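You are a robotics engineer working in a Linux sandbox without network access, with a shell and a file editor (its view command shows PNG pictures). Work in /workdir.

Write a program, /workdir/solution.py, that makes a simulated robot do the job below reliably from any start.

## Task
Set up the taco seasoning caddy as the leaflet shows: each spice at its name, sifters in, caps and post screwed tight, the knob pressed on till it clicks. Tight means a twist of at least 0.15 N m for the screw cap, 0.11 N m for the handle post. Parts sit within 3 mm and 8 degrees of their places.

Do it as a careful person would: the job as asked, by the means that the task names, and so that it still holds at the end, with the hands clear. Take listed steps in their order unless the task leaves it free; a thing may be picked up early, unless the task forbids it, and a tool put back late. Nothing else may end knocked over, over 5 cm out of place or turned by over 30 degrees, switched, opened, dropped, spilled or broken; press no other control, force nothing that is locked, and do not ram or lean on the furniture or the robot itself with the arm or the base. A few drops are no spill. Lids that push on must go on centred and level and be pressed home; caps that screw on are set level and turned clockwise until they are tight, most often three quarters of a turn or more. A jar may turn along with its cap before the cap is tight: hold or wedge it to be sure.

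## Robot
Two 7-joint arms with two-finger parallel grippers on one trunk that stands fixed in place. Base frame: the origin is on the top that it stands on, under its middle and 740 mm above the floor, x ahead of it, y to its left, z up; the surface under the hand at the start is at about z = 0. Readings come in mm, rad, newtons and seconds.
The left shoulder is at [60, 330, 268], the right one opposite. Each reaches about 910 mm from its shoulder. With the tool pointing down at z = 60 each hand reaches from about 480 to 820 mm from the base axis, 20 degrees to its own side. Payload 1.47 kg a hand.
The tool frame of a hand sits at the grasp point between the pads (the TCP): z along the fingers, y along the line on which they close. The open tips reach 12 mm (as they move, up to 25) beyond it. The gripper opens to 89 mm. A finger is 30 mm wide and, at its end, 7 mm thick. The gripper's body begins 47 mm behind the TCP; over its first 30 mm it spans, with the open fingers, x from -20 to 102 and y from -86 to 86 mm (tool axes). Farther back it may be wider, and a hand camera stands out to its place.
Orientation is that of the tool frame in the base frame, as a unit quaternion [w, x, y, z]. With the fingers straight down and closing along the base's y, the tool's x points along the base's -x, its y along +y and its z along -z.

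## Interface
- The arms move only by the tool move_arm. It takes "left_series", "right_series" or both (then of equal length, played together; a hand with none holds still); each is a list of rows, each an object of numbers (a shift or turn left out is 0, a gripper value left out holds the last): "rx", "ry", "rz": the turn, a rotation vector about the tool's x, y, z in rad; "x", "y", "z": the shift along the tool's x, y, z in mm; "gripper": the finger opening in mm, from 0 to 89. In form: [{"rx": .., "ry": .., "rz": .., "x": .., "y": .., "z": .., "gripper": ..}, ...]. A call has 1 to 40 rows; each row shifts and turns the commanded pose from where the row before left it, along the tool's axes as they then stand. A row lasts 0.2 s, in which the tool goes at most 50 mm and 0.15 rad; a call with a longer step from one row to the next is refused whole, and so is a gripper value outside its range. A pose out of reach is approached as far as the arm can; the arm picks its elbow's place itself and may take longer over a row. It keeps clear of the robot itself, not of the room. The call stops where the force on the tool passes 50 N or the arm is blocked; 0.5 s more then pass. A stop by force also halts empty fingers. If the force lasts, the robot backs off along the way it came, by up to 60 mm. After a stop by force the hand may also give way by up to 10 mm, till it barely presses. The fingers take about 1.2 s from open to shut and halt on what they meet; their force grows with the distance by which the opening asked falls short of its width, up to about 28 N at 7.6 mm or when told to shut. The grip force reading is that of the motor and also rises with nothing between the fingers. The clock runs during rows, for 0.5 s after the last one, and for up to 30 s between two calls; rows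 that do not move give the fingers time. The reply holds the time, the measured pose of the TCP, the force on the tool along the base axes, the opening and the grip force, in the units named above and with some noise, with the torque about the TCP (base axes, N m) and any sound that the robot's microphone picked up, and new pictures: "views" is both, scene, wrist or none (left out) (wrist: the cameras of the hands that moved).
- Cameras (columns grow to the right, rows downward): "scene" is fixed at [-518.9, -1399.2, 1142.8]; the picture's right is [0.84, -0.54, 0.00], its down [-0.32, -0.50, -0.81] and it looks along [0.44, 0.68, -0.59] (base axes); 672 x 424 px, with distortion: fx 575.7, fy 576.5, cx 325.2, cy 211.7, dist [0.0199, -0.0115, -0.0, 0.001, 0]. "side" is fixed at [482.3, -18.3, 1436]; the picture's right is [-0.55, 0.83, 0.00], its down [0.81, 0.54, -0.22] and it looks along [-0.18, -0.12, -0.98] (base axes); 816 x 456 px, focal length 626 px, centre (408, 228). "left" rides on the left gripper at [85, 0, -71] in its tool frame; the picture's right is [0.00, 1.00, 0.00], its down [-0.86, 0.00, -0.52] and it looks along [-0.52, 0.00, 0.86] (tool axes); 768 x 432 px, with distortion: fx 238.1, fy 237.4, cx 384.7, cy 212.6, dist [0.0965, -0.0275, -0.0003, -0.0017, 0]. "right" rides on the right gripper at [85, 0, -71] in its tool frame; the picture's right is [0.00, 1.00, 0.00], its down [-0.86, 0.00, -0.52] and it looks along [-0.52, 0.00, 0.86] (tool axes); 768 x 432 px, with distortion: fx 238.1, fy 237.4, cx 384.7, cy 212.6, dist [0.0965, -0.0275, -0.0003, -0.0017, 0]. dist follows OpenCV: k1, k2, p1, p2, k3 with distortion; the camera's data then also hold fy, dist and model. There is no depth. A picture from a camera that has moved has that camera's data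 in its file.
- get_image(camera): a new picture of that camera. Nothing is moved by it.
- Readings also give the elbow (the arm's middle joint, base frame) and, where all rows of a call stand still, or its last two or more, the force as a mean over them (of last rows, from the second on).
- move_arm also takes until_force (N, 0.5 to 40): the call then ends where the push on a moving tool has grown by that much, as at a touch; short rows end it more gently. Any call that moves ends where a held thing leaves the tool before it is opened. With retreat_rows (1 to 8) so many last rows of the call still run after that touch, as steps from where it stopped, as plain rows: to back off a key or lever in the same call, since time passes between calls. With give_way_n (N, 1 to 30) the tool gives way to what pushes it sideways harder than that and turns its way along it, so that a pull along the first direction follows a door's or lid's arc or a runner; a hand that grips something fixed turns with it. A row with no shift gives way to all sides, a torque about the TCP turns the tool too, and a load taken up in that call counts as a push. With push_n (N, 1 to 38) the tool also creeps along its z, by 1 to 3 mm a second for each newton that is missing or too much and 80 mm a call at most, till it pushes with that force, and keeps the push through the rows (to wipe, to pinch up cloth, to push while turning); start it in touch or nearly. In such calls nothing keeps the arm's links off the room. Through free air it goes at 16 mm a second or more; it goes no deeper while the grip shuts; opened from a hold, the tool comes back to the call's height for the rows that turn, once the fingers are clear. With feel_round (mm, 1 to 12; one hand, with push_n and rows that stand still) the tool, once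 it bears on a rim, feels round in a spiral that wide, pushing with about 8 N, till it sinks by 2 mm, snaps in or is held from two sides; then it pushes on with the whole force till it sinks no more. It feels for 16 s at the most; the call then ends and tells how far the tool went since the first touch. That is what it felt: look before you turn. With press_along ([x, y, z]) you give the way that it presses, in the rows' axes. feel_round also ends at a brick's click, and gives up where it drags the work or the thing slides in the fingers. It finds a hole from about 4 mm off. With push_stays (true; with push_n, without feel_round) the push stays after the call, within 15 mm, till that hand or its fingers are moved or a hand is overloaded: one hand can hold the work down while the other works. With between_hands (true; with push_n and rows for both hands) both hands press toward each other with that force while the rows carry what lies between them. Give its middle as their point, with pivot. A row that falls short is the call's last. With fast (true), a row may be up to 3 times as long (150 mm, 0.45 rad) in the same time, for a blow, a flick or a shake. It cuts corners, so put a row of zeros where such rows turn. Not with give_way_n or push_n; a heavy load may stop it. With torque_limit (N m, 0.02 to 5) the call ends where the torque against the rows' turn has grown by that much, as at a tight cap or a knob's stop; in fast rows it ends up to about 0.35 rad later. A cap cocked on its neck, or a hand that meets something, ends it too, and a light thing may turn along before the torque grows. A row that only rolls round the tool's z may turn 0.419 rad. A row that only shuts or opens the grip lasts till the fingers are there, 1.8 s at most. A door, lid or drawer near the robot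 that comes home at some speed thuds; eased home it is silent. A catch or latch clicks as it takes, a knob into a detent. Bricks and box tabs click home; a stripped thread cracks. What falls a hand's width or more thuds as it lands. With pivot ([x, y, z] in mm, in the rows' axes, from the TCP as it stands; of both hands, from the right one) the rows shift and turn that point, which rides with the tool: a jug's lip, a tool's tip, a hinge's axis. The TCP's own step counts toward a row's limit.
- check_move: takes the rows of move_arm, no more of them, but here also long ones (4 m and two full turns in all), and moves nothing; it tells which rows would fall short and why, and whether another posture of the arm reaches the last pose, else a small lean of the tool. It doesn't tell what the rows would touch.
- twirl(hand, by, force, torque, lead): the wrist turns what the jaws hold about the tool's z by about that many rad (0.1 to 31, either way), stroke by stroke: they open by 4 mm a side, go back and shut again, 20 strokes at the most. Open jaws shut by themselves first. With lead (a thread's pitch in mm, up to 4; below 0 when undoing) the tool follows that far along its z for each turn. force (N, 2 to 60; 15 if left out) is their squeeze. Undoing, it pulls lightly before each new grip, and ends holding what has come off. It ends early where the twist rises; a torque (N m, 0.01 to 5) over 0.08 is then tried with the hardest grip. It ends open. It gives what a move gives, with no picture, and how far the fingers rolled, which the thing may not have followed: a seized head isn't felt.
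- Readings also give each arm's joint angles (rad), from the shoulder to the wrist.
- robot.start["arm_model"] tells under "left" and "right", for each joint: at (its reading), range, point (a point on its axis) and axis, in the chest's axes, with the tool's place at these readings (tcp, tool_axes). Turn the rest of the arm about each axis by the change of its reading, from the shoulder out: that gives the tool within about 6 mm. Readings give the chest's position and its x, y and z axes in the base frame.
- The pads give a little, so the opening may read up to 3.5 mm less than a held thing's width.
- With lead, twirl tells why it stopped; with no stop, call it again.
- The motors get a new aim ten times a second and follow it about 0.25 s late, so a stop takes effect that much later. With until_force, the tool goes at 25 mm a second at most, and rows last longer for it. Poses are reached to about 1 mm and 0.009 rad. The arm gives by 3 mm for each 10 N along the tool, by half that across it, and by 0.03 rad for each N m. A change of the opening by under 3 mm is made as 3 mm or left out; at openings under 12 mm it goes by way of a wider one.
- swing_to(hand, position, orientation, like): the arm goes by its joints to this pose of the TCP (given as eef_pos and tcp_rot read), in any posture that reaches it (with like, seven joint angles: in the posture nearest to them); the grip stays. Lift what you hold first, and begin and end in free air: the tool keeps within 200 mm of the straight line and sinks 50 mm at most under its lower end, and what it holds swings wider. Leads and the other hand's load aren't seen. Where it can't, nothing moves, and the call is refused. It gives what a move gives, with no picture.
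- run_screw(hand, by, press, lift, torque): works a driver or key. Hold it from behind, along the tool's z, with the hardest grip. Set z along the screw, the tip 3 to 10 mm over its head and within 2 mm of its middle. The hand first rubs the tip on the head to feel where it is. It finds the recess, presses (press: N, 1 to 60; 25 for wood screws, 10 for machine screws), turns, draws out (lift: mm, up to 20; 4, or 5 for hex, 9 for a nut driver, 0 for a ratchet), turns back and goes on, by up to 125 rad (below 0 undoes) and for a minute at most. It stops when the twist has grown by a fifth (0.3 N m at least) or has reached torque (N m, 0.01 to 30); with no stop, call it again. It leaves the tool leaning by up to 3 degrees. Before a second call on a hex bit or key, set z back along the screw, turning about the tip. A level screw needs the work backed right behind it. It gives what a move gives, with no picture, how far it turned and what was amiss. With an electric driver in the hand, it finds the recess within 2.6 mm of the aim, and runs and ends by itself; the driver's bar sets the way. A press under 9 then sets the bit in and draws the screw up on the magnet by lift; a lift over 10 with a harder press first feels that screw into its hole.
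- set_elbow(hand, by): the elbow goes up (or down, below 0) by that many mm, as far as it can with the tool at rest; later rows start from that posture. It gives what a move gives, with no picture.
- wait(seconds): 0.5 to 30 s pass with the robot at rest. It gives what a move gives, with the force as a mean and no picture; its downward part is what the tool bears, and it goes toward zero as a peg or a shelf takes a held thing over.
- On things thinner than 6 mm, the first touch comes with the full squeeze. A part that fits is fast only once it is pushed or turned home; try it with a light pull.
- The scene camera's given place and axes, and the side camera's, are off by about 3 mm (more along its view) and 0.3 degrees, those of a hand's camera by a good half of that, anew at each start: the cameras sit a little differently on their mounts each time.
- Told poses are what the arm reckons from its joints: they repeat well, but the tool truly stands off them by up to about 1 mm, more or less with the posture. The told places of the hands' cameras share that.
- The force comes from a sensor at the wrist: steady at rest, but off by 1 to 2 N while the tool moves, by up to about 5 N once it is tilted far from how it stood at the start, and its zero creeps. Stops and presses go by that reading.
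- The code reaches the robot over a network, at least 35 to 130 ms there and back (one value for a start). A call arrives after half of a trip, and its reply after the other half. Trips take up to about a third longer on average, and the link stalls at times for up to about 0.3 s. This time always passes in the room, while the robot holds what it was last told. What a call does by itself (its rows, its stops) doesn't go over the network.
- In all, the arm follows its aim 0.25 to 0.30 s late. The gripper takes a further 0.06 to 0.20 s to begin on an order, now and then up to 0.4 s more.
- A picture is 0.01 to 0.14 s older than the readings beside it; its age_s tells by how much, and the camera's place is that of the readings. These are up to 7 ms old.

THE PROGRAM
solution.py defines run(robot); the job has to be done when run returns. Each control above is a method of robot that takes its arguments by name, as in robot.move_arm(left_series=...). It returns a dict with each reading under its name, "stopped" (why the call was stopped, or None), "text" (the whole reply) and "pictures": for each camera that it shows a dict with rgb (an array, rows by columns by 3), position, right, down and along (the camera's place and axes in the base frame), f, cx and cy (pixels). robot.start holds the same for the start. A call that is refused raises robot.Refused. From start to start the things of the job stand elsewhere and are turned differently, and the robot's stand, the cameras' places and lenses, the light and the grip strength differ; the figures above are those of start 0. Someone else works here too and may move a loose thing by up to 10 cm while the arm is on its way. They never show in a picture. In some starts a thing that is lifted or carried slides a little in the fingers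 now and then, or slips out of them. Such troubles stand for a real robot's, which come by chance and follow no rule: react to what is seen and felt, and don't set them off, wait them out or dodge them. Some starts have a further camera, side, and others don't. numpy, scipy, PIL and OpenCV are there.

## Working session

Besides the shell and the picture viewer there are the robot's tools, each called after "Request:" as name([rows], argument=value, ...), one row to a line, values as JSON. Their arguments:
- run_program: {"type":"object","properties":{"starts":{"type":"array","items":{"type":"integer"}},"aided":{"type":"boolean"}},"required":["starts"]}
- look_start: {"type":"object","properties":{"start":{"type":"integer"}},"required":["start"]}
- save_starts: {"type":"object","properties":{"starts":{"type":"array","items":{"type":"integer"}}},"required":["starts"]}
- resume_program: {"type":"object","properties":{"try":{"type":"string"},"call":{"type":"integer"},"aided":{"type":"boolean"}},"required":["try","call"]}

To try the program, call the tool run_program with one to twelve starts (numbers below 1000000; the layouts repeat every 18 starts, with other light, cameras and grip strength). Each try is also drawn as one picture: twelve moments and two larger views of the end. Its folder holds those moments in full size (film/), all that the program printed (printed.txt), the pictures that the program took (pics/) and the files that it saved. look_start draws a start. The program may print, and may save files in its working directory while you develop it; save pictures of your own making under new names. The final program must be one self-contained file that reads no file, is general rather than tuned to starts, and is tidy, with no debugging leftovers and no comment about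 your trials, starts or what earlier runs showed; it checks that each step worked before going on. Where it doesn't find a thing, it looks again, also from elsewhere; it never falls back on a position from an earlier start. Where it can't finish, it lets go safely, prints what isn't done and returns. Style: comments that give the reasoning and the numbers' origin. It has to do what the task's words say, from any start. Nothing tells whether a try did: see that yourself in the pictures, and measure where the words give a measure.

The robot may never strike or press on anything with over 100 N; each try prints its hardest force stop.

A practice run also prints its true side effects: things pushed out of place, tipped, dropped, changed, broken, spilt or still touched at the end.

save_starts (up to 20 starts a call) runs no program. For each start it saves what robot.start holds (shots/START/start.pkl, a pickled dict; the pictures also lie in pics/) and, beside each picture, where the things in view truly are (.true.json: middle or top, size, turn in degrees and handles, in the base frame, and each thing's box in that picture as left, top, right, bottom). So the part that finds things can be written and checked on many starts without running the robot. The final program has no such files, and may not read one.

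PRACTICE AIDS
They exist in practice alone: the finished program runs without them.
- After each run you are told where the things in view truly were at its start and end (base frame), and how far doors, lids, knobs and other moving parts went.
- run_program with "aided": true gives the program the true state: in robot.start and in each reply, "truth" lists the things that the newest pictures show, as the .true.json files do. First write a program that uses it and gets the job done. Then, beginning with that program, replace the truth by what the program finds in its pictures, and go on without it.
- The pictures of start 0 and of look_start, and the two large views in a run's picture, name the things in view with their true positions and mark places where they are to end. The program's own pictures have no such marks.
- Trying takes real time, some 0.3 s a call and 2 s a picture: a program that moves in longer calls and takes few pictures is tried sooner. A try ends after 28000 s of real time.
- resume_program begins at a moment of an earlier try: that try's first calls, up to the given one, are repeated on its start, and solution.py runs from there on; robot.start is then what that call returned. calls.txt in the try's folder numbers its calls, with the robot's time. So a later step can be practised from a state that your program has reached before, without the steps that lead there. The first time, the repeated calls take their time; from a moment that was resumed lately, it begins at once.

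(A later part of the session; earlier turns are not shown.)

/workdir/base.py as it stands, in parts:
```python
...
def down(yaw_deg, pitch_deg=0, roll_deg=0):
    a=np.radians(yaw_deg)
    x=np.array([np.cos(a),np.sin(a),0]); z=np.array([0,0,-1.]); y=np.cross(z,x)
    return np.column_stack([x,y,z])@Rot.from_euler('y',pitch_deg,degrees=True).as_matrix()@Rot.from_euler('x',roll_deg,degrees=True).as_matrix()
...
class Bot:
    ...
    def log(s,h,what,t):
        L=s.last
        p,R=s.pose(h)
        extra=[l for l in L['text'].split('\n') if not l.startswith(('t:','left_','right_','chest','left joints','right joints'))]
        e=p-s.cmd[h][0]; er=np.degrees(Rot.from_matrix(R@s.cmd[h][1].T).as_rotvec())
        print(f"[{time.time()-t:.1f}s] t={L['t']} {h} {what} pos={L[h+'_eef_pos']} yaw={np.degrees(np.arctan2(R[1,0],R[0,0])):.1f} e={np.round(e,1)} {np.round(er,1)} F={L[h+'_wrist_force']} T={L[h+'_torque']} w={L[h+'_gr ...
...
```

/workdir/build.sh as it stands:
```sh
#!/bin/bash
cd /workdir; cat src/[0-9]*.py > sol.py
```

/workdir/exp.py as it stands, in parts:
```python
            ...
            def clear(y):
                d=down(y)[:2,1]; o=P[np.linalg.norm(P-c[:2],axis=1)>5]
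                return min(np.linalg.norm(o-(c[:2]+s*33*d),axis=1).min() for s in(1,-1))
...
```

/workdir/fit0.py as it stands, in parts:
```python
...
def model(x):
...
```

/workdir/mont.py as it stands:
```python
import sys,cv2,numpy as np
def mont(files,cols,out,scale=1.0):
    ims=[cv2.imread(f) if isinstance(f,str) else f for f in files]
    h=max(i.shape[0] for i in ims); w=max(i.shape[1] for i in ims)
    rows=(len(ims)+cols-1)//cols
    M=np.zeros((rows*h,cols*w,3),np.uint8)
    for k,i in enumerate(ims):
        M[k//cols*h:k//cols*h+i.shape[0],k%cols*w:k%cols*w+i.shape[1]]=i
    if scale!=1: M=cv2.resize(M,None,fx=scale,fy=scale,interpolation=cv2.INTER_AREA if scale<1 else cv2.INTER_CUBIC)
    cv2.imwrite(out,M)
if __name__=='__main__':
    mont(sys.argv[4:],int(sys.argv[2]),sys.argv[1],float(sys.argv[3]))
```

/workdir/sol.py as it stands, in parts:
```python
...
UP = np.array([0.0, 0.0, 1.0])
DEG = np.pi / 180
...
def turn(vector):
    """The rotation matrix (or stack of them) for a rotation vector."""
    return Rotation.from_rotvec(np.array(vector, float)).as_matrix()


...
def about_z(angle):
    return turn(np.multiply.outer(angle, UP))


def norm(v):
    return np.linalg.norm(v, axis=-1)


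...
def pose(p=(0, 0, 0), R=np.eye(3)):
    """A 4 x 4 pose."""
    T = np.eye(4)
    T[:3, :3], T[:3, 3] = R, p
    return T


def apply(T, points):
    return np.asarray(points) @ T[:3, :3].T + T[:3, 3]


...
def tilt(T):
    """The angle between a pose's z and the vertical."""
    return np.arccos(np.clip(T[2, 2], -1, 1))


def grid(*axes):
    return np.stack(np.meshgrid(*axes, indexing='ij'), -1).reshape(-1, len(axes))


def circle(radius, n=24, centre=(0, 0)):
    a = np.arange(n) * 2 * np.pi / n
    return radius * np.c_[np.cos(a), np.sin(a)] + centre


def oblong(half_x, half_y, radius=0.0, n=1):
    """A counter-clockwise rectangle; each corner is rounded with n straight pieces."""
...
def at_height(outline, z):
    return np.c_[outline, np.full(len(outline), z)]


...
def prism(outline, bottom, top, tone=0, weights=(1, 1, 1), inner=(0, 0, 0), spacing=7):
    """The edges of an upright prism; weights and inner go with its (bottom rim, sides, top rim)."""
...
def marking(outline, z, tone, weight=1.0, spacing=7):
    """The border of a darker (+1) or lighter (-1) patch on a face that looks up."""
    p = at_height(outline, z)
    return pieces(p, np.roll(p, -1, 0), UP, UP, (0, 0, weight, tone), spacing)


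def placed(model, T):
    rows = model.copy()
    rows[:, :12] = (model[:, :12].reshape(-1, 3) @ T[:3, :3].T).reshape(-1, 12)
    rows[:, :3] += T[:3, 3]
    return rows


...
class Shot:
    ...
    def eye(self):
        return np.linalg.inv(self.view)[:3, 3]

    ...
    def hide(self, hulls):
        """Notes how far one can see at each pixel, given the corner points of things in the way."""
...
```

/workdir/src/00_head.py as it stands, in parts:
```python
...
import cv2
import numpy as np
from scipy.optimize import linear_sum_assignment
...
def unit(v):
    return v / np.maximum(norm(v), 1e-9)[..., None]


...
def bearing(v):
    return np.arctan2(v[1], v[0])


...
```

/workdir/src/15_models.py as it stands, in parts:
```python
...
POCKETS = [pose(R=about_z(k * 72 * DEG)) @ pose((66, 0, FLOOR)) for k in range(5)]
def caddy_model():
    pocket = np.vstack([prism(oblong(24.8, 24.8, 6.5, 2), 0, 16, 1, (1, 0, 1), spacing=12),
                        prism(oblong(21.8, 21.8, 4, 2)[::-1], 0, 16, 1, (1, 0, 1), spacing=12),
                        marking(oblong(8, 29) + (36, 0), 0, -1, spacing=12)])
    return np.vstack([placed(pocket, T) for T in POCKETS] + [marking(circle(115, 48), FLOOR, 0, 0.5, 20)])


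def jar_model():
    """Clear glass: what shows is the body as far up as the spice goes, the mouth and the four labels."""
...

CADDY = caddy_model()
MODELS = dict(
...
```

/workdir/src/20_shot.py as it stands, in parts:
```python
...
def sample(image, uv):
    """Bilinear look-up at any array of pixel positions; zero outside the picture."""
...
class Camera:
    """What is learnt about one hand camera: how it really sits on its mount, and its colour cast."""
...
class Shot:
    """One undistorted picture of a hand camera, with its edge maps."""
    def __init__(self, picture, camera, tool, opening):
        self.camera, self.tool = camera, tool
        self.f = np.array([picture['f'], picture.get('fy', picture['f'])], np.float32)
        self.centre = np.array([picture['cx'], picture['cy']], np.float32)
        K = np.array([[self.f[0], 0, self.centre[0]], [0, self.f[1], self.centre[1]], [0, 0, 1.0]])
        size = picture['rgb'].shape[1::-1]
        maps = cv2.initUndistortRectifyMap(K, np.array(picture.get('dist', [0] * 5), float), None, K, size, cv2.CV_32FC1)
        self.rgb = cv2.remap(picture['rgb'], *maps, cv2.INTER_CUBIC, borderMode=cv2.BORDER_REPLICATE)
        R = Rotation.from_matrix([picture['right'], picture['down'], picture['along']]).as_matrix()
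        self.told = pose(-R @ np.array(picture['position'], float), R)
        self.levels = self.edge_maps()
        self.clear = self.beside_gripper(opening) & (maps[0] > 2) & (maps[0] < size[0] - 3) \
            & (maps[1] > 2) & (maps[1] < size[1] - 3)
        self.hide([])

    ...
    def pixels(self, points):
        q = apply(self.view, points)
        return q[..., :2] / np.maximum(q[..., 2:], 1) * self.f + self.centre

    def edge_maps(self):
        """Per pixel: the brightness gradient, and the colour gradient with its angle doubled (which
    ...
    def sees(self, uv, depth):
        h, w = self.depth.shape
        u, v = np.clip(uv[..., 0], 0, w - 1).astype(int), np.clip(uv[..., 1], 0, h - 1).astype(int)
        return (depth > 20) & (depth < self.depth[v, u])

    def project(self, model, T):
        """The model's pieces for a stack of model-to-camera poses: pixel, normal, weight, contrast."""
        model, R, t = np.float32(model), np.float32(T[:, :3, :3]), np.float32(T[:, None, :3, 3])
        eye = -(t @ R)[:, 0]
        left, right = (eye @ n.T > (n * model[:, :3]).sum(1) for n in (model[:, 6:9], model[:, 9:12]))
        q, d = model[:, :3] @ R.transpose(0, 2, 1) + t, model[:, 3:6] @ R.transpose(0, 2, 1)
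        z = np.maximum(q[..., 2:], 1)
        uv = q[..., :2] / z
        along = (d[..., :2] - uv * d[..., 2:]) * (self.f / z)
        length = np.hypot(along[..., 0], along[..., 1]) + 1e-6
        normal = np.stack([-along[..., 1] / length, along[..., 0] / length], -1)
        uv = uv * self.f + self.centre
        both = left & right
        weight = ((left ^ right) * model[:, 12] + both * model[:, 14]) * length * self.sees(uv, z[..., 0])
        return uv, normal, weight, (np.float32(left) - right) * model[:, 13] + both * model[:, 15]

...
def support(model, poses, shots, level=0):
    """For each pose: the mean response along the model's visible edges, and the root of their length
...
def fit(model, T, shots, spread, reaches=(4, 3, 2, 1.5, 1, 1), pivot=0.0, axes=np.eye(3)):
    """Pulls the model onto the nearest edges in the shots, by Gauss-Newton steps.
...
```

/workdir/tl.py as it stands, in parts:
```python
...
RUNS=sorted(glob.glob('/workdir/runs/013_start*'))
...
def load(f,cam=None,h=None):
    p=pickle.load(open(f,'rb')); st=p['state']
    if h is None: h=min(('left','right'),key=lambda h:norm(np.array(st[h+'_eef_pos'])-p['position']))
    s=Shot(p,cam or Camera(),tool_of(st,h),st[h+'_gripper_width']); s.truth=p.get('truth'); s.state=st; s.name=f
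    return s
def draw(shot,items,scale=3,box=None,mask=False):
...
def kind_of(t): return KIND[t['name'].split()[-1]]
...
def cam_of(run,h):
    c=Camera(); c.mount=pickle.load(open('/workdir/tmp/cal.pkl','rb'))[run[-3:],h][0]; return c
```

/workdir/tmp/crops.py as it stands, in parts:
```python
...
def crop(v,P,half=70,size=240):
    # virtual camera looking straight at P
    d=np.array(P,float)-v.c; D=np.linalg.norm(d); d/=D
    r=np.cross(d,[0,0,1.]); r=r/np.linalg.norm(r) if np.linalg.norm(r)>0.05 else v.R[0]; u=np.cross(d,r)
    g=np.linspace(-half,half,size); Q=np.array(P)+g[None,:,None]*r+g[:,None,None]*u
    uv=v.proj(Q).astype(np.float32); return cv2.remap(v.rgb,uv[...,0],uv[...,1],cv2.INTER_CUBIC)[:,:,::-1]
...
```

```bash
cd /workdir && python3 - <<'E'
s=open('/workdir/src/15_models.py').read()
a=s.index("CADDY = caddy_model()"); 
s=s[:a]+'''def underside(radius, z, tone):
    """A ring on a face that looks down."""
    return placed(marking(circle(radius, 20), -z, tone), FLIPPED)


class Kind:
    """One kind of part. tints are its colours as Shot.tint gives them, skin is where to read them."""

    def __init__(self, name, count, outline, height, model, skin, tints):
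        self.name, self.count, self.height, self.model, self.tints = name, count, height, model, np.array(tints)
        self.outline, self.radius, self.skin = outline, outline[:, 0].max(), skin
        self.hull = np.vstack([at_height(outline, 0), at_height(outline, height)])
        self.middle = np.array([0, 0, height / 2])
        self.square = name == 'shaker'


FLIPPED = pose(R=turn((np.pi, 0, 0)))
CADDY = caddy_model()
SPICES = dict(CHILLI=(-0.57, 0.72, 0.26), PAPRIKA=(-0.37, 0.44, 0.68), CUMIN=(-0.49, 0.02, 0.15),
              GARLIC=(0.41, -0.21, -0.43), OREGANO=(-0.31, -0.37, 0.09))
SHAKER = Kind('shaker', 5, oblong(21, 21, 5), 82, jar_model(), grid((-9, 0, 9), (-9, 0, 9), (53,)), list(SPICES.values()))
SIFTER = Kind('sifter', 5, circle(17.2, 12), 13.5,
              np.vstack([prism(circle(17.25), 7.5, 13.7, -1, (0.7, 0.7, 1), (0, 0, 0.5)), marking(circle(1.75, 6), 13.7, 1),
                         underside(14, 0, 0), underside(12, 0, 1)]),
              at_height(circle(13, 9), 11), [(0.65, -0.25, -0.68)])
CAP = Kind('cap', 5, circle(21.5, 12), 23,
           np.vstack([prism(circle(21.4), 0.3, 23, 1, (1, 1, 1), (0, 0, 0.3)), underside(18.5, 0, 1)]),
           at_height(circle(11, 9), 12), [(-1.3, -0.2, -0.59)])
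KNOB = Kind('knob', 1, circle(18, 12), 24,
            np.vstack([prism(circle(18), 0, 24, 0), underside(5, 0, 1)]), at_height(circle(10, 9), 12), [(-0.5, 1.1, 0.2)])
POST = Kind('post', 1, circle(11, 12), 137,
            np.vstack([prism(circle(10.9, 16), 0.5, 126.5, 0, (2, 1, 1), spacing=14),
                       prism(circle(4.8, 12), 127, 136.5, 0, (0, 1, 1), (0, 0, 1))]),
            grid((0,), (0,), np.linspace(20, 115, 9)), [(-0.27, 0.05, 0.41)])

'''
open('/workdir/src/15_models.py','w').write(s)
s=open('/workdir/src/20_shot.py').read()
s=s.replace("    def project(self",'''    def tint(self, points):
        """The colour at these points as (brightness, red over green, yellow over blue), in logarithms
        and relative to the table's wood, which takes out the exposure and the cast. NaN where hidden."""
        uv = self.pixels(points)
        f = np.log((sample(self.soft, uv) + 8.0) / (self.camera.wood + 8))
        f = f @ np.array([[1 / 3, 1, 0.5], [1 / 3, -1, 0.5], [1 / 3, 0, -1]])
        return np.where(self.sees(uv, apply(self.view, points)[..., 2])[..., None], f, np.nan)

    def project(self''')
s=s.replace("        self.levels = self.edge_maps()\n","        self.soft = cv2.GaussianBlur(self.rgb, (0, 0), 1.2)\n        self.levels = self.edge_maps()\n")
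open('/workdir/src/20_shot.py','w').write(s)
E
cat > src/30_find.py <<'E'

# ---------------------------------------------------------------- finding things

def learn_wood(camera, shots):
    """The table is the commonest brown thing in a survey; its colour is the reference for all others."""
    r, g, b = np.vstack([s.rgb[::4, ::4][s.clear[::4, ::4]] for s in shots]).T.astype(float)
    brown = (r > g) & (g > b) & (b < 0.6 * r) & (r > 50)
    camera.wood = np.median(np.c_[r, g, b][brown], 0)


def likeness(kind, points, shots):
    """From 0 to 1, how well each set of points (second last axis) has each of the kind's tints.
    Shade moves brightness about four times as much as it does the red-green balance."""
    total, seen = 0.0, 0.0
    for shot in shots:
        off = (shot.tint(points)[..., None, :] - kind.tints) / np.c_[[0.5] * len(kind.tints), 0.12 + 0.15 * np.abs(kind.tints[:, 1]), [0.3] * len(kind.tints)]
        match = np.exp(-0.5 * (off ** 2).sum(-1))
        # Near pictures say more than far ones.
        weight = np.isfinite(match) / np.maximum(norm(points - shot.eye), 150)[..., None] ** 2
        total, seen = total + (np.nan_to_num(match) * weight).sum(-2), seen + weight.sum(-2)
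    return total / (seen + 1e-6)


def attitudes(kind, fallen):
    """The ways a part can rest on a level top at height 0, with its middle over the origin."""
    ways = [about_z(a * DEG) for a in (range(0, 90, 15) if kind.square else (0,))]
    if fallen:
        step = 10 if kind is POST else 20
        ways = [about_z(a * DEG) @ turn((0, 90 * DEG, 0)) for a in range(0, 360, step)]
        ways += [FLIPPED[:3, :3]] if kind in (SIFTER, CAP, KNOB) else []
    return np.array([pose(-R @ kind.middle * (1, 1, 0) - UP * (kind.hull @ R[2]).min(), R) for R in ways])


class Part:
    def __init__(self, kind, T):
        self.kind, self.T = kind, T
        self.name = kind.name
        self.rating = self.quality = 0.0

    @property
    def centre(self):
        return apply(self.T, self.kind.middle)

    @property
    def hull(self):
        return apply(self.T, self.kind.hull)

    def tints(self, shots):
        return likeness(self.kind, apply(self.T, self.kind.skin), shots)


def best_fit(kind, seeds, shots, reaches=(4, 3, 2, 1.5, 1, 1), lean=0.15):
    """Fits the model from each seed and returns the best supported result as a part."""
    spread = (4, 4, 4, lean, lean, 0.15 * kind.square)
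    fits = np.array([fit(kind.model, T, shots, spread, reaches, kind.height / 2, T[:3, :3])[0] for T in seeds])
    mean, root = support(kind.model, fits, shots)
    i = np.argmax(mean * root)
    part = Part(kind, fits[i])
    part.quality = mean[i]
    part.rating = mean[i] * root[i] * np.sqrt(part.tints(shots).max())
    return part


def search(kind, places, shots, fallen=False, most=12):
    """Looks for parts resting at the given places (x, y, height of the top there). Colour picks the
    places worth trying, the blurred edges rank them, and the best are fitted in full."""
    ways = attitudes(kind, fallen)
    poses = []
    for T in ways:
        likely = places[likeness(kind, places[:, None] + apply(T, kind.skin.mean(0)), shots).max(-1) > 0.2]
        poses.append(np.tile(T, (len(likely), 1, 1)))
        poses[-1][:, :3, 3] += likely
    poses = np.concatenate(poses)
    score = np.prod(support(kind.model[::2], poses, shots, 1), 0)
    centres = poses[:, :3, :3] @ kind.middle + poses[:, :3, 3]
    found = []
    while len(found) < most and (score > 1).any():
        near = norm(centres - centres[score.argmax()]) < max(kind.radius, 17)
        rivals = np.flatnonzero(near)[np.argsort(-score[near])[:4]]
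        found.append(best_fit(kind, poses[rivals], shots))
        score[near] = 0
    return sorted(found, key=lambda p: -p.rating)

E
./build.sh
cat >> tl.py <<'E'
KD=dict(jar=SHAKER,sifter=SIFTER,cap=CAP,post=POST,knob=KNOB)
E
cat > t6.py <<'E'
from tl import *
runs=RUNS+sorted(glob.glob('runs/010_start*'))
for run in runs:
 for h,sg,ks in(('left',1,('jar','post')),('right',-1,('sifter','cap','knob'))):
  cam=cam_of(run,h) if '013' in run else Camera(); A=[load(f'{run}/{h}_A{k}.pkl',cam,h) for k in range(5)]; learn_wood(cam,A)
  tr={tuple(t['centre']):t for s in A for t in s.truth}.values()
  pl=grid(np.arange(90,640,4.),sg*np.arange(-150,720,4.),[3.])
  line=f'{run[-3:]} '
  for k in ks:
    t0=time.time(); F=search(KD[k],pl,A)+(search(KD[k],pl,A,True,4) if k=='jar' else []); dt=time.time()-t0
    good=[];bad=[]; TT=[t for t in tr if kind_of(t)==k]; err=0;et=0
    for p in sorted(F,key=lambda p:-p.rating):
        m=[t for t in TT if norm(p.centre-t['centre'])<10]
        if m: good.append(p); TT.remove(m[0]); err=max(err,norm(p.centre-m[0]['centre'])); et=max(et,abs(tilt(p.T)/DEG-m[0]['tilt']))
        elif k=='knob' and not good: good.append(p); line+=f'{p.centre.round()} t{tilt(p.T)/DEG:.0f} '
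        elif not any(norm(p.centre-g.centre)<30 for g in good): bad.append(p)
    line+=f"{k}: {len(good)}{'MISS' if TT else ''} r>{min([p.rating for p in good]+[99]):.1f} q>{min([p.quality for p in good]+[9]):.2f} e{err:.1f} t{et:.0f} bad<{max([p.rating for p in bad]+[0]):.1f} q{max([p.quality for p in bad]+[0]):.2f} {dt:.1f}s | "
  print(line,flush=True)
E
python3 t6.py
```

```text
102 jar: 5 r>9.2 q>0.29 e1.9 t2 bad<8.6 q0.34 21.1s | post: 1 r>13.0 q>0.63 e0.8 t0 bad<3.4 q0.23 0.6s | 
102 sifter: 5 r>8.5 q>0.60 e1.3 t3 bad<3.6 q0.32 0.4s | cap: 5 r>9.6 q>0.62 e0.6 t1 bad<1.7 q0.20 0.3s | [ 442. -442.   16.] t13 knob: 1 r>6.8 q>0.65 e0.0 t0 bad<1.7 q0.24 0.1s | 
103 jar: 5 r>8.4 q>0.31 e1.6 t1 bad<6.8 q0.32 21.7s | post: 1 r>10.4 q>0.56 e1.0 t0 bad<4.5 q0.29 0.7s | 
103 sifter: 5 r>8.9 q>0.63 e1.1 t2 bad<4.2 q0.32 0.4s | cap: 5 r>6.5 q>0.64 e1.3 t3 bad<0.0 q0.00 0.3s | [ 485. -490.   17.] t11 knob: 1 r>3.0 q>0.62 e0.0 t0 bad<1.5 q0.31 0.1s | 
104 jar: 5 r>6.9 q>0.30 e1.7 t2 bad<7.1 q0.37 21.9s | post: 1 r>9.8 q>0.67 e1.0 t0 bad<3.0 q0.28 0.6s | 
104 sifter: 5 r>6.0 q>0.45 e3.1 t13 bad<3.3 q0.38 0.4s | cap: 5 r>9.4 q>0.67 e1.6 t1 bad<1.0 q0.29 0.3s | [ 408. -466.   13.] t3 knob: 1 r>6.6 q>0.66 e0.0 t0 bad<1.5 q0.21 0.1s | 
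105 jar: 5 r>5.3 q>0.28 e3.3 t2 bad<9.0 q0.31 20.3s | post: 1 r>10.3 q>0.57 e2.0 t0 bad<4.2 q0.27 0.7s | 
105 sifter: 5 r>8.9 q>0.62 e1.4 t2 bad<2.9 q0.25 0.4s | cap: 5 r>8.9 q>0.63 e1.0 t3 bad<1.6 q0.19 0.3s | [ 431. -125.   19.] t3 knob: 1 r>7.8 q>0.74 e0.0 t0 bad<0.0 q0.00 0.1s | 
106 jar: 5 r>6.3 q>0.25 e2.0 t1 bad<10.0 q0.37 21.5s | post: 1 r>10.4 q>0.49 e2.0 t1 bad<3.5 q0.22 0.6s | 
106 sifter: 5 r>8.9 q>0.62 e1.4 t1 bad<3.6 q0.31 0.4s | cap: 5 r>7.7 q>0.66 e1.3 t1 bad<1.6 q0.20 0.3s | [ 483. -366.   19.] t7 knob: 1 r>4.9 q>0.68 e0.0 t0 bad<2.0 q0.28 0.1s | 
107 jar: 5 r>8.9 q>0.35 e3.0 t2 bad<10.2 q0.38 21.5s | post: 1 r>11.0 q>0.58 e0.7 t1 bad<3.3 q0.26 0.6s | 
107 sifter: 5 r>7.9 q>0.59 e1.1 t3 bad<2.7 q0.35 0.4s | cap: 5 r>7.8 q>0.65 e1.3 t2 bad<1.8 q0.20 0.3s | [ 471. -388.   17.] t17 knob: 1 r>5.6 q>0.66 e0.0 t0 bad<3.1 q0.51 0.1s | 
116 jar: 5 r>8.2 q>0.30 e3.6 t3 bad<5.4 q0.31 22.2s | post: 1 r>12.6 q>0.63 e1.1 t0 bad<3.2 q0.28 0.7s | 
116 sifter: 5 r>8.8 q>0.63 e2.0 t1 bad<4.0 q0.34 0.4s | cap: 5 r>8.5 q>0.66 e1.9 t2 bad<1.4 q0.20 0.3s | [ 478. -458.   19.] t3 knob: 1 r>6.6 q>0.69 e0.0 t0 bad<0.9 q0.17 0.1s | 
117 jar: 5 r>6.5 q>0.27 e2.1 t2 bad<11.9 q0.47 23.6s | post: 1 r>12.0 q>0.61 e2.5 t1 bad<3.0 q0.22 0.7s | 
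117 sifter: 5 r>8.9 q>0.62 e1.4 t4 bad<3.3 q0.33 0.4s | cap: 5 r>8.9 q>0.64 e1.4 t2 bad<1.2 q0.17 0.3s | [ 439. -415.   12.] t3 knob: 1 r>6.7 q>0.65 e0.0 t0 bad<1.6 q0.21 0.1s | 
118 jar: 5 r>6.3 q>0.20 e3.3 t13 bad<8.5 q0.29 23.4s | post: 1 r>13.6 q>0.59 e2.4 t0 bad<3.6 q0.24 0.7s | 
118 sifter: 5 r>10.1 q>0.64 e1.5 t5 bad<2.8 q0.40 0.4s | cap: 5 r>9.8 q>0.62 e1.7 t3 bad<1.9 q0.22 0.3s | [ 483. -226.   19.] t7 knob: 1 r>5.0 q>0.67 e0.0 t0 bad<2.9 q0.57 0.1s | 
119 jar: 5 r>8.9 q>0.25 e1.5 t1 bad<8.0 q0.35 22.6s | post: 1 r>10.8 q>0.60 e0.5 t0 bad<2.4 q0.24 0.6s | 
119 sifter: 5 r>9.2 q>0.64 e0.9 t3 bad<4.0 q0.37 0.4s | cap: 5 r>8.4 q>0.66 e1.1 t1 bad<0.0 q0.00 0.3s | [ 450. -519.   13.] t5 knob: 1 r>4.9 q>0.63 e0.0 t0 bad<0.8 q0.10 0.1s | 
120 jar: 5 r>8.4 q>0.28 e1.7 t2 bad<9.1 q0.33 22.5s | post: 1 r>12.3 q>0.61 e1.1 t0 bad<3.9 q0.21 0.6s | 
120 sifter: 5 r>9.3 q>0.64 e2.1 t1 bad<3.3 q0.37 0.4s | cap: 5 r>10.1 q>0.68 e2.5 t2 bad<1.7 q0.22 0.3s | [ 443. -442.   15.] t12 knob: 1 r>7.2 q>0.68 e0.0 t0 bad<1.3 q0.22 0.1s | 
132 jar: 5 r>9.2 q>0.29 e4.9 t2 bad<10.1 q0.39 21.8s | post: 1 r>11.6 q>0.55 e3.9 t0 bad<3.5 q0.20 0.7s | 
132 sifter: 5 r>9.0 q>0.63 e1.5 t2 bad<4.3 q0.34 0.4s | cap: 5 r>9.0 q>0.62 e1.7 t2 bad<0.0 q0.00 0.3s | [609.  53.  23.] t1 knob: 1 r>1.7 q>0.24 e0.0 t0 bad<0.9 q0.18 0.1s | 
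rt0 jar: 5 r>9.6 q>0.36 e1.9 t3 bad<6.3 q0.37 21.5s | post: 1 r>13.0 q>0.60 e2.0 t0 bad<4.1 q0.25 0.6s | 
rt0 sifter: 5 r>9.2 q>0.64 e2.6 t2 bad<3.4 q0.38 0.4s | cap: 5 r>4.4 q>0.50 e3.3 t12 bad<2.0 q0.24 0.3s | [ 462. -604.   15.] t5 knob: 1 r>3.9 q>0.55 e0.0 t0 bad<1.7 q0.23 0.2s | 
rt1 jar: 5 r>8.9 q>0.37 e3.3 t1 bad<12.7 q0.48 22.7s | post: 1 r>11.8 q>0.62 e3.0 t0 bad<3.5 q0.22 0.6s | 
rt1 sifter: 5 r>9.1 q>0.60 e3.1 t3 bad<3.5 q0.35 0.4s | cap: 5 r>11.4 q>0.68 e3.2 t1 bad<0.0 q0.00 0.3s | [ 477. -364.   16.] t5 knob: 1 r>5.4 q>0.68 e0.0 t0 bad<0.7 q0.14 0.1s | 
rt3 jar: 4MISS r>9.5 q>0.25 e3.1 t1 bad<9.4 q0.38 21.6s | post: 1 r>12.0 q>0.59 e3.4 t0 bad<3.5 q0.27 0.7s | 
rt3 sifter: 5 r>8.7 q>0.63 e2.3 t2 bad<3.8 q0.37 0.4s | cap: 5 r>9.6 q>0.65 e1.6 t2 bad<1.7 q0.17 0.3s | [ 450. -418.   12.] t3 knob: 1 r>7.8 q>0.68 e0.0 t0 bad<2.1 q0.24 0.1s | 
rt7 jar: 5 r>8.5 q>0.32 e5.1 t2 bad<7.2 q0.26 21.0s | post: 1 r>12.5 q>0.62 e5.7 t0 bad<3.8 q0.23 0.7s | 
rt7 sifter: 5 r>8.9 q>0.61 e3.5 t2 bad<2.6 q0.37 0.4s | cap: 5 r>9.8 q>0.61 e3.5 t1 bad<0.0 q0.00 0.3s | [ 354. -280.   22.] t2 knob: 1 r>7.9 q>0.75 e0.0 t0 bad<1.4 q0.25 0.1s | 
```

```bash
cd /workdir && cat > t7.py <<'E'
from tl import *
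ims=[]
for run in [RUNS[i] for i in(3,4,7,8,11)]+['runs/010_start1','runs/010_start3']:
  h='left';sg=1;k='jar'
  cam=cam_of(run,h) if '013' in run else Camera(); A=[load(f'{run}/{h}_A{k}.pkl',cam,h) for k in range(5)]; learn_wood(cam,A)
  tr={tuple(t['centre']):t for s in A for t in s.truth}.values()
  pl=grid(np.arange(90,640,6.),sg*np.arange(-150,720,6.),[3.])
  F=search(KD[k],pl,A)+search(KD[k],pl,A,True,4)
  TT=[t for t in tr if kind_of(t)==k]; n=0; l=run[-3:]+' '
  for p in sorted(F,key=lambda p:-p.rating)[:9]:
      m=[t for t in TT if norm(p.centre-t['centre'])<30]
      l+=f"{m[0]['name'][:3] if m else p.centre[:2].astype(int)} r{p.rating:.1f} c{p.tints(A).max():.2f}{list(SPICES)[p.tints(A).argmax()][:3]} t{tilt(p.T)/DEG:.0f}| "
      if not m and n<2:
          n+=1; s=min(A,key=lambda s:norm(s.eye-p.centre)); ims.append(cv2.resize(draw(s,[(SHAKER.model,p.T)],4,(p.centre,70)),(250,250)))
  print(l)
for run in RUNS:
  h='right'; cam=cam_of(run,h); A=[load(f'{run}/{h}_A{k}.pkl',cam,h) for k in range(5)]; learn_wood(cam,A)
  p=search(KNOB,grid(np.arange(90,640,4.),np.arange(-720,150,4.),[3.]),A)[0]
  print(run[-3:],np.nanmedian(np.vstack([s.tint(apply(p.T,KNOB.skin)) for s in A]),0).round(2),end=' ')
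ims+=[cv2.resize(s.rgb[:,200:632,::-1],(250,250)) for s in A[:4]]
mont(ims,6,'tmp/m.png')
E
python3 t7.py
```

```text
105 ore r12.5 c0.82ORE t1| gar r11.1 c0.97GAR t2| [323 269] r7.3 c0.70CUM t87| chi r7.0 c0.34CHI t1| cum r5.9 c0.43CUM t1| pap r5.3 c0.22PAP t0| [276 141] r5.2 c0.39CUM t94| [328 196] r5.1 c0.43CUM t91| [551 361] r4.7 c0.56GAR t2| 
106 ore r12.7 c0.85ORE t0| pap r10.1 c0.78PAP t0| gar r7.6 c0.88GAR t0| chi r6.5 c0.36CHI t1| cum r6.4 c0.49CUM t1| [277 -62] r6.4 c0.70CUM t93| [329  60] r5.9 c0.61CUM t90| [561 168] r5.2 c0.51GAR t3| [372  88] r4.8 c0.60CUM t94| 
117 [280   2] r11.9 c0.80CUM t98| chi r10.0 c0.60CHI t2| ore r9.4 c0.62ORE t1| pap r8.6 c0.61PAP t1| gar r7.5 c0.91GAR t1| cum r6.6 c0.48CUM t2| [329  61] r6.2 c0.63CUM t87| [276 -60] r6.1 c0.67CUM t92| [558 169] r5.7 c0.61GAR t3| 
118 cum r12.0 c0.80CUM t1| ore r11.7 c0.72ORE t1| chi r11.2 c0.56CHI t1| [286 100] r8.2 c0.63CUM t89| [311 588] r7.1 c0.58GAR t98| pap r6.6 c0.29PAP t1| [521 261] r4.9 c0.74GAR t1| [331 107] r4.5 c0.40CUM t86| [286 102] r4.5 c0.38CUM t6| 
132 ore r14.1 c0.82ORE t1| cum r10.1 c0.80CUM t3| pap r9.9 c0.50PAP t1| chi r9.9 c0.47CHI t1| [287  -1] r9.3 c0.85CUM t89| gar r9.2 c0.90GAR t2| [329  56] r6.2 c0.56CUM t87| [568 163] r5.1 c0.55GAR t1| [556 119] r4.7 c0.68GAR t2| 
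rt1 cum r12.5 c0.85CUM t0| ore r11.7 c0.75ORE t1| gar r11.4 c0.93GAR t8| [285   2] r10.7 c0.82CUM t90| chi r9.4 c0.39CHI t0| pap r8.9 c0.47PAP t0| [254   0] r7.7 c0.67GAR t98| [329  61] r6.3 c0.57CUM t88| [562 167] r6.0 c0.63GAR t3| 
rt3 pap r13.7 c0.69PAP t1| ore r12.8 c0.79ORE t0| chi r11.1 c0.70CHI t1| gar r9.5 c0.94GAR t1| [329  59] r6.6 c0.63CUM t90| [530  77] r6.0 c0.65GAR t7| [558 166] r5.9 c0.72GAR t2| [276 -61] r5.8 c0.60CUM t93| [359  96] r4.9 c0.54CUM t92| 
102 [-0.62  0.99  0.51] 103 [-0.74  1.02  0.77] 104 [-0.62  0.95  0.46] 105 [-0.64  0.98  0.49] 106 [-0.61  1.04  0.71] 107 [-0.66  0.99  0.61] 116 [-0.67  1.02  0.61] 117 [-0.55  0.99  0.44] 118 [-0.66  0.98  0.73] 119 [-0.48  0.88  0.38] 120 [-0.48  0.91  0.44] 132 [-0.2   0.38 -0.12] 
```

View /workdir/tmp/m.png

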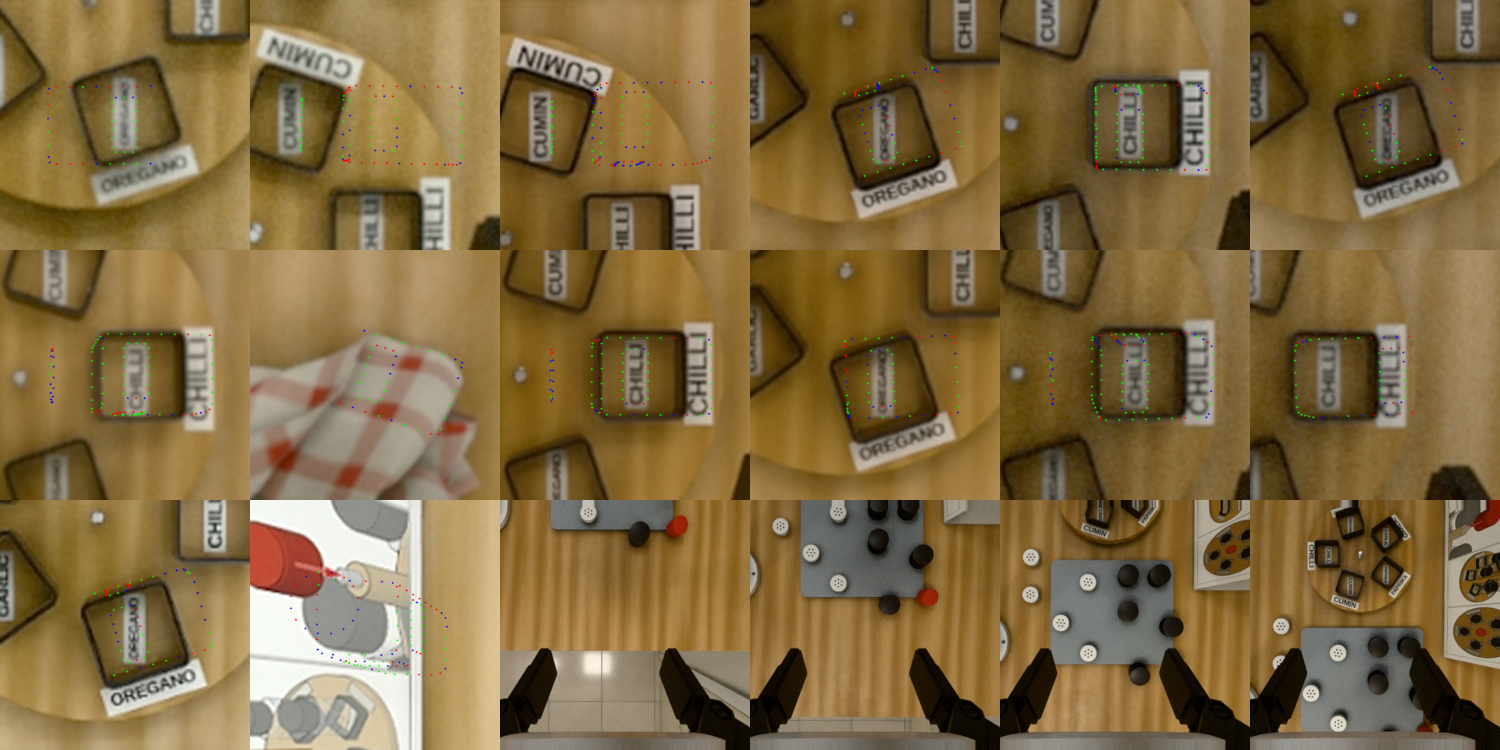

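```bash
cd /workdir && python3 - <<'E'
s=open('/workdir/src/15_models.py').read()
s=s.replace("[(-0.5, 1.1, 0.2)]","[(-0.62, 0.99, 0.55)]")
s=s.replace("CADDY = caddy_model()\n",'''CADDY = caddy_model()
# The leaflet is a tent card, 418 wide; its face rises 300 mm at 60 degrees from its foot, the origin.
LEAFLET_HULL = np.array([(x, y, z) for y in (-209, 209) for x, z in ((0, 0), (150, 260), (195, 0))], float)
LEAFLET = placed(marking(oblong(150, 209) + (150, 0), 0, -1, spacing=15), pose(R=turn((0, -60 * DEG, 0))))
''')
open('/workdir/src/15_models.py','w').write(s)
s=open('/workdir/src/30_find.py').read()
a=s.index("def likeness"); b=s.index("def attitudes")
s=s[:a]+'''def likeness(kind, points, shots):
    """From 0 to 1, how well each set of points (second last axis) has each of the kind's tints.
    Shade mostly moves brightness; a hue scatters the more, the stronger it is."""
    scatter = (0.55, 0.12, 0.3) + np.abs(kind.tints) * (0, 0.2, 0.3)
    total, seen = 0.0, 0.0
    for shot in shots:
        match = np.exp(-0.5 * (((shot.tint(points)[..., None, :] - kind.tints) / scatter) ** 2).sum(-1))
        # Near pictures say more than far ones.
        weight = np.isfinite(match) / np.maximum(norm(points - shot.eye), 150)[..., None] ** 2
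        total, seen = total + (np.nan_to_num(match) * weight).sum(-2), seen + weight.sum(-2)
    return total / (seen + 1e-6)


'''+s[b:]
a=s.index("def search"); 
s=s[:a]+'''def search(kind, places, shots, fallen, most):
    """Looks for parts resting at the given places (x, y, height of the top there). Colour picks the
    places worth trying, the blurred edges rank them, and the best are fitted in full."""
    ways = attitudes(kind, fallen)
    skin = apply(ways[0], kind.skin.mean(0)) * UP
    places = places[likeness(kind, places[:, None] + skin, shots).max(-1) > 0.15]
    poses = np.tile(ways, (len(places), 1, 1, 1))
    poses[:, :, :3, 3] += places[:, None]
    poses = poses.reshape(-1, 4, 4)
    if len(poses) > 8000:
        poses = poses[np.argsort(-np.prod(support(kind.model[::7], poses, shots, 1), 0))[:8000]]
    score = np.prod(support(kind.model, poses, shots, 1), 0)
    centres = poses[:, :3, :3] @ kind.middle + poses[:, :3, 3]
    found = []
    while len(found) < most and (score > 1).any():
        near = norm(centres - centres[score.argmax()]) < max(kind.radius, 17)
        rivals = np.flatnonzero(near)[np.argsort(-score[near])[:5]]
        found.append(best_fit(kind, poses[rivals], shots))
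        score[near] = 0
    return found


def gap(a, b):
    """The distance between two parts' surfaces, taking each as a row of balls along its axis."""
    balls = []
    for part in (a, b):
        r = min(part.kind.radius, part.kind.height / 2)
        balls.append((apply(part.T, np.outer(np.linspace(r, part.kind.height - r, 7), UP)), r))
    return norm(balls[0][0][:, None] - balls[1][0]).min() - balls[0][1] - balls[1][1]


def find(kind, places, shots, known=(), most=10):
    """The parts of a kind that the shots show, standing or fallen, best first, apart from known ones."""
    found = []
    tried = search(kind, places, shots, False, most) + search(kind, places, shots, True, most)
    for part in sorted(tried, key=lambda p: -p.rating):
        if part.rating > 4 and part.quality > kind.clear and all(gap(part, o) > -3 for o in found + list(known)):
            found.append(part)
    return found


def name_shakers(found, shots):
    """Gives each spice the candidate that suits it best, all five taken together."""
    merit = np.array([p.rating * p.tints(shots) / p.tints(shots).max() for p in found]).reshape(-1, len(SPICES))
    named = []
    for i, k in zip(*linear_sum_assignment(-np.log(merit + 0.1))):
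        if merit[i, k] > 3:
            found[i].name = list(SPICES)[k]
            named.append(found[i])
    return named


def flat_poses(xyyaw):
    poses = np.tile(np.eye(4), (len(xyyaw), 1, 1))
    poses[:, :2, 3], poses[:, :3, :3] = xyyaw[:, :2], about_z(xyyaw[:, 2])
    return poses


def find_standing(model, xyyaw, shots):
    """The best pose of a large thing that stands on the table, and its support."""
    poses = flat_poses(xyyaw)
    best = np.argsort(-np.prod(support(model[::len(model) // 60], poses, shots, 2), 0))[:8]
    fits = np.array([fit(model, T, shots, (8, 8, 0, 0, 0, 0.1), (6, 4, 3, 2, 1))[0] for T in poses[best]])
    mean, root = support(model, fits, shots)
    return fits[np.argmax(mean * root)], mean[np.argmax(mean * root)]


def standard(patch):
    patch = cv2.GaussianBlur(np.float32(patch), (0, 0), 1.5)
    patch = patch - patch.mean(1, keepdims=True) * 0.5 - patch.mean() * 0.5
    return patch / (np.linalg.norm(patch) + 1e-6)


def lettering(word, size):
    """The word in plain bold capitals, filling a picture of that size."""
    font = ImageFont.load_default(60)
    sheet = Image.new('L', (500, 100))
    ImageDraw.Draw(sheet).text((10, 10), word, 255, font, stroke_width=2, stroke_fill=255)
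    return cv2.resize(np.array(sheet.crop(sheet.getbbox())), size, interpolation=cv2.INTER_AREA)


def read_pockets(caddy, shots):
    """Reads the label on the rim before each pocket. Returns each spice's pocket number, and by
    how much this reading beats the next best one."""
    size = (100, 20)
    words = [standard(lettering(word, size)) for word in SPICES]
    match = np.zeros((5, 5))
    # Three samples to the mm, over the label less its border; the letters' feet point outwards.
    on_label = grid(36 + np.arange(-7, 7.1, 1 / 3), np.arange(-28, 28.1, 1 / 3), (0,))
    for k, pocket in enumerate(POCKETS):
        T = caddy @ pocket
        points = apply(T, on_label)
        # The pocket's wall hides the label from a camera that stands inside of it.
        for shot in sorted(shots, key=lambda s: -unit(s.eye - points.mean(0)) @ (T[:3, 0] + UP)):
            uv = shot.pixels(points)
            if shot.sees(uv, 50).all():
                grey = sample(shot.rgb, uv).mean(-1).reshape(43, -1)
                ink = np.clip(np.percentile(grey, 85) - grey, 0, None)
                rows, cols = (np.flatnonzero(p > 0.4 * np.percentile(p, 80) + 0.6 * p.min()) for p in (ink.mean(1), ink.mean(0)))
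                text = cv2.resize(ink[rows[0]:rows[-1] + 1, cols[0]:cols[-1] + 1], size, interpolation=cv2.INTER_AREA)
                match[:, k] = [(standard(text) * word).sum() for word in words]
                break
    orders = np.array(list(itertools.permutations(range(5))))
    totals = match[np.arange(5), orders].sum(1)
    second, best = np.argsort(totals)[-2:]
    return dict(zip(SPICES, orders[best])), totals[best] - totals[second]

'''
open('/workdir/src/30_find.py','w').write(s)
s=open('/workdir/src/15_models.py').read()
s=s.replace("        self.square = name == 'shaker'\n","        self.square = name == 'shaker'\n        self.clear = 0.18 if self.square else 0.36\n")
open('/workdir/src/15_models.py','w').write(s)
E
sed -i 's/^import numpy as np$/import numpy as np\nfrom PIL import Image, ImageDraw, ImageFont/' src/00_head.py; ./build.sh
cat > t6.py <<'E'
from tl import *
runs=RUNS+sorted(glob.glob('runs/010_start*'))
for run in runs:
 cams={h:cam_of(run,h) if '013' in run else Camera() for h in('left','right')}
 AA={h:[load(f'{run}/{h}_A{k}.pkl',cams[h],h) for k in range(5)] for h in cams}; al=AA['left']+AA['right']
 t0=time.time()
 C,q=find_standing(CADDY,grid(np.arange(180,560,9),np.arange(-400,400,9),np.arange(0,72,9)*DEG),al)
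 L,ql=find_standing(LEAFLET,grid(np.arange(400,680,8),np.arange(-400,400,8),np.arange(-20,21,4)*DEG),al)
 line=f'{run[-3:]} {time.time()-t0:.1f}s q{q:.2f} L{(L[:2,3]-C[:2,3]).round()} {bearing(L[:,0])/DEG:.0f} q{ql:.2f} '
 if '013' in run:
  for h in cams:
   o,m=read_pockets(C,[load(f'{run}/{h}_K{k}.pkl',cams[h],h) for k in range(4)]); line+=f"{[round(bearing((C@POCKETS[k])[:,0])/DEG/36)%10 for k in o.values()]==[5,9,7,1,3]} {m:.2f} "
 for h,sg,ks in(('left',1,('jar','post')),('right',-1,('sifter','cap','knob'))):
  A=AA[h]; learn_wood(cams[h],A)
  for s in A: s.hide([apply(L,LEAFLET_HULL)])
  tr={tuple(t['centre']):t for s in A for t in s.truth}.values()
  pl=grid(np.arange(90,640,5.),sg*np.arange(-150,720,5.),[3.]); l=apply(np.linalg.inv(L),pl)
  pl=pl[(norm(pl-C[:3,3])>125)&((l[:,0]<-5)|(np.abs(l[:,1])>215))]
  for k in ks:
    t0=time.time(); F=find(KD[k],pl,A); dt=time.time()-t0
    sel=name_shakers(F,A) if k=='jar' else F[:KD[k].count]
    TT=[t for t in tr if kind_of(t)==k]
    for p in sel: TT=[t for t in TT if not(norm(p.centre-t['centre'])<8 and abs(tilt(p.T)/DEG-t['tilt'])<20 and (k!='jar' or p.name.lower() in t['name']))]
    line+=f"|{k[:3]} {len(sel)}{'MISS'+str([(t['name'],t['centre']) for t in TT]) if TT else ''} {min([p.rating for p in sel]+[99]):.1f}>{max([p.rating for p in F if p not in sel]+[0]):.1f} {dt:.0f}s"
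 print(line,flush=True)
E
python3 t6.py
```

```text
102 3.6s q0.57 L[175. -12.] 2 q0.54 True 0.11 True 0.54 |jar 5 9.8>4.6 6s|pos 1 13.9>0.0 5s|sif 5 8.7>0.0 1s|cap 5 9.9>0.0 1s|kno 1 10.0>0.0 0s
103 3.9s q0.57 L[191.   9.] -0 q0.64 True 0.54 True 0.53 |jar 5 8.7>7.1 6s|pos 1 10.8>6.3 5s|sif 5 9.0>0.0 1s|cap 5 7.2>0.0 1s|kno 1 7.0>0.0 1s
104 3.7s q0.56 L[186.   1.] 0 q0.60 True 0.28 True 0.63 |jar 5 7.4>5.7 6s|pos 1 11.7>5.9 5s|sif 5MISS[('sifter insert', [160.0, -252.0, 12.0])] 7.2>6.4 2s|cap 5 9.8>0.0 1s|kno 1 9.2>0.0 0s
105 4.1s q0.57 L[177.  -7.] -0 q0.57 True 0.38 True 0.23 |jar 5 6.3>5.3 5s|pos 1 10.5>7.4 5s|sif 5 9.0>0.0 2s|cap 5 9.3>0.0 1s|kno 1 11.1>0.0 0s
106 4.4s q0.58 L[187.   0.] 0 q0.56 True 0.07 True 0.68 |jar 5 6.8>5.5 6s|pos 1 10.9>7.6 6s|sif 5 9.0>0.0 2s|cap 5 8.3>0.0 1s|kno 1 8.0>0.0 0s
107 4.5s q0.59 L[189.  65.] -1 q0.63 True 0.15 True 0.60 |jar 5 8.0>5.1 6s|pos 1 11.5>0.0 6s|sif 5 7.9>0.0 2s|cap 5 8.1>0.0 1s|kno 1 8.9>0.0 0s
116 4.4s q0.55 L[184. -26.] 5 q0.56 True 0.12 True 0.57 |jar 4MISS[('chilli shaker', [531.0, 188.0, 21.0])] 8.9>12.1 6s|pos 1 13.2>4.5 6s|sif 5 8.9>0.0 2s|cap 5 8.8>0.0 1s|kno 1 9.8>0.0 0s
117 4.4s q0.57 L[186.   0.] 0 q0.46 False 0.04 True 0.58 |jar 5 6.6>5.1 6s|pos 1 12.4>0.0 5s|sif 5 8.9>0.0 2s|cap 5 9.5>0.0 1s|kno 1 9.2>0.0 0s
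118 4.3s q0.54 L[179. -31.] 4 q0.66 False 0.08 False 0.04 |jar 5 8.9>7.6 6s|pos 1 14.3>0.0 6s|sif 5 10.2>0.0 2s|cap 5 10.4>0.0 1s|kno 1 8.8>0.0 0s
119 4.1s q0.59 L[181. -36.] 0 q0.56 True 0.01 True 0.61 |jar 5 9.0>5.6 6s|pos 1 11.3>4.1 6s|sif 5 9.2>0.0 2s|cap 5 8.8>0.0 1s|kno 1 6.6>0.0 1s
120 4.5s q0.46 L[175. -13.] 2 q0.50 False 0.08 True 0.60 |jar 5 9.4>6.3 7s|pos 1 13.3>5.6 6s|sif 5 9.3>0.0 2s|cap 5 10.6>0.0 1s|kno 1 9.7>0.0 0s
132 4.8s q0.47 L[191.  -3.] -0 q0.52 True 0.21 False 0.00 |jar 5 9.3>5.8 6s|pos 1 12.4>5.7 6s|sif 5 9.1>0.0 2s|cap 5 9.8>0.0 1s|kno 1 8.7>0.0 0s
rt0 4.4s q0.55 L[189.  -7.] 2 q0.38 |jar 4MISS[('chilli shaker', [532.0, 62.0, 21.0])] 9.9>12.2 7s|pos 1 13.8>0.0 6s|sif 5 9.3>0.0 2s|cap 5 6.1>0.0 1s|kno 1 4.9>0.0 1s
rt1 4.4s q0.54 L[186.   0.] -0 q0.57 |jar 5 10.6>7.0 6s|pos 1 12.3>4.2 6s|sif 5 9.2>0.0 2s|cap 5 11.7>0.0 1s|kno 1 8.8>0.0 0s
rt3 4.5s q0.57 L[186.  -1.] 0 q0.60 |jar 5MISS[('cumin shaker', [182.0, 318.0, 21.0]), ('garlic shaker', [296.0, 252.0, 48.0])] 4.6>9.5 7s|pos 1 12.4>4.7 6s|sif 5 8.9>0.0 2s|cap 5 10.1>0.0 1s|kno 1 9.6>0.0 0s
rt7 4.5s q0.46 L[169. -28.] 3 q0.44 |jar 5 9.1>5.3 6s|pos 1 13.4>6.4 5s|sif 5 8.9>0.0 2s|cap 5 10.2>0.0 1s|kno 1 10.7>0.0 0s
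```

```bash
cd /workdir && cat > t7.py <<'E'
from tl import *
ims=[]
for run,h,k,c in (('runs/013_start116','left','jar',(531,188,21)),('runs/010_start0','left','jar',(532,62,21)),('runs/010_start3','left','jar',(182,318,21)),('runs/013_start104','right','sifter',(160,-252,12))):
  cam=cam_of(run,h) if '013' in run else Camera(); A=[load(f'{run}/{h}_A{k}.pkl',cam,h) for k in range(5)]; learn_wood(cam,A)
  pl=grid(np.arange(-60,60,5.),np.arange(-60,60,5.),[3.])+(c[0],c[1],0)
  F=find(KD[k],pl,A)
  print([t for s in A for t in s.truth if norm(np.array(t['centre'])-c)<5][0])
  for p in F: print(run[-3:],p.centre.round(),p.T[:3,2].round(2),p.rating.round(1),p.quality.round(2),p.tints(A).round(2))
  p=min(F,key=lambda p:norm(p.centre-c))
  for s in sorted(A,key=lambda s:norm(s.eye-c))[:3]: ims.append(cv2.resize(draw(s,[(KD[k].model,p.T)],4,(p.centre,70 if k=='jar' else 45)),(256,256)))
top=mont(ims,6,'tmp/m.png')
ims=[]
for run in ('runs/013_start107','runs/013_start118','runs/010_start7','runs/013_start119'):
 cams={h:cam_of(run,h) if '013' in run else Camera() for h in('left','right')}
 al=[load(f'{run}/{h}_A{k}.pkl',cams[h],h) for h in cams for k in range(5)]
 L,ql=find_standing(LEAFLET,grid(np.arange(400,680,8),np.arange(-400,400,8),np.arange(-20,21,4)*DEG),al)
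 ims.append(cv2.resize(draw(al[4] if L[1,3]<50 else al[3],[(LEAFLET,L)],2)[:,:760],(384,432),interpolation=cv2.INTER_AREA))
a=cv2.imread('tmp/m.png'); cv2.imwrite('tmp/m.png',np.vstack([a,np.hstack(ims)]))
E
python3 t7.py
```

```text
{'name': 'chilli shaker', 'centre': [531.0, 188.0, 21.0], 'size': [42.0, 42.0, 82.0], 'yaw': 3.0, 'tilt': 90, 'foot_top_z': [0.0, 42.0]}
116 [532. 188.  22.] [1.   0.08 0.05] 12.4 0.5 [0.08 0.03 0.03 0.69 0.02]
{'name': 'chilli shaker', 'centre': [532.0, 62.0, 21.0], 'size': [42.0, 42.0, 82.0], 'yaw': 170.0, 'tilt': 90, 'foot_top_z': [0.0, 42.0]}
rt0 [533.  61.  21.] [ 0.98 -0.17  0.06] 12.3 0.5 [0.1  0.04 0.03 0.6  0.02]
{'name': 'cumin shaker', 'centre': [182.0, 318.0, 21.0], 'size': [42.0, 42.0, 82.0], 'yaw': 131.0, 'tilt': 90, 'foot_top_z': [0.0, 42.0]}
rt3 [182. 316.  20.] [-0.89 -0.46  0.03] 12.2 0.48 [0.   0.   0.09 0.76 0.08]
{'name': 'sifter insert', 'centre': [160.0, -252.0, 12.0], 'size': [34.0, 34.0, 13.0], 'yaw': 28.0, 'tilt': 28, 'foot_top_z': [-5.0, 28.0]}
104 [ 201. -315.   12.] [-0.01 -0.02  1.  ] 8.7 0.62 [0.98]
104 [ 215. -314.   21.] [-0.99 -0.02  0.13] 7.1 0.38 [0.98]
104 [ 160. -251.    9.] [-0.27 -0.01  0.96] 6.1 0.45 [0.91]
```

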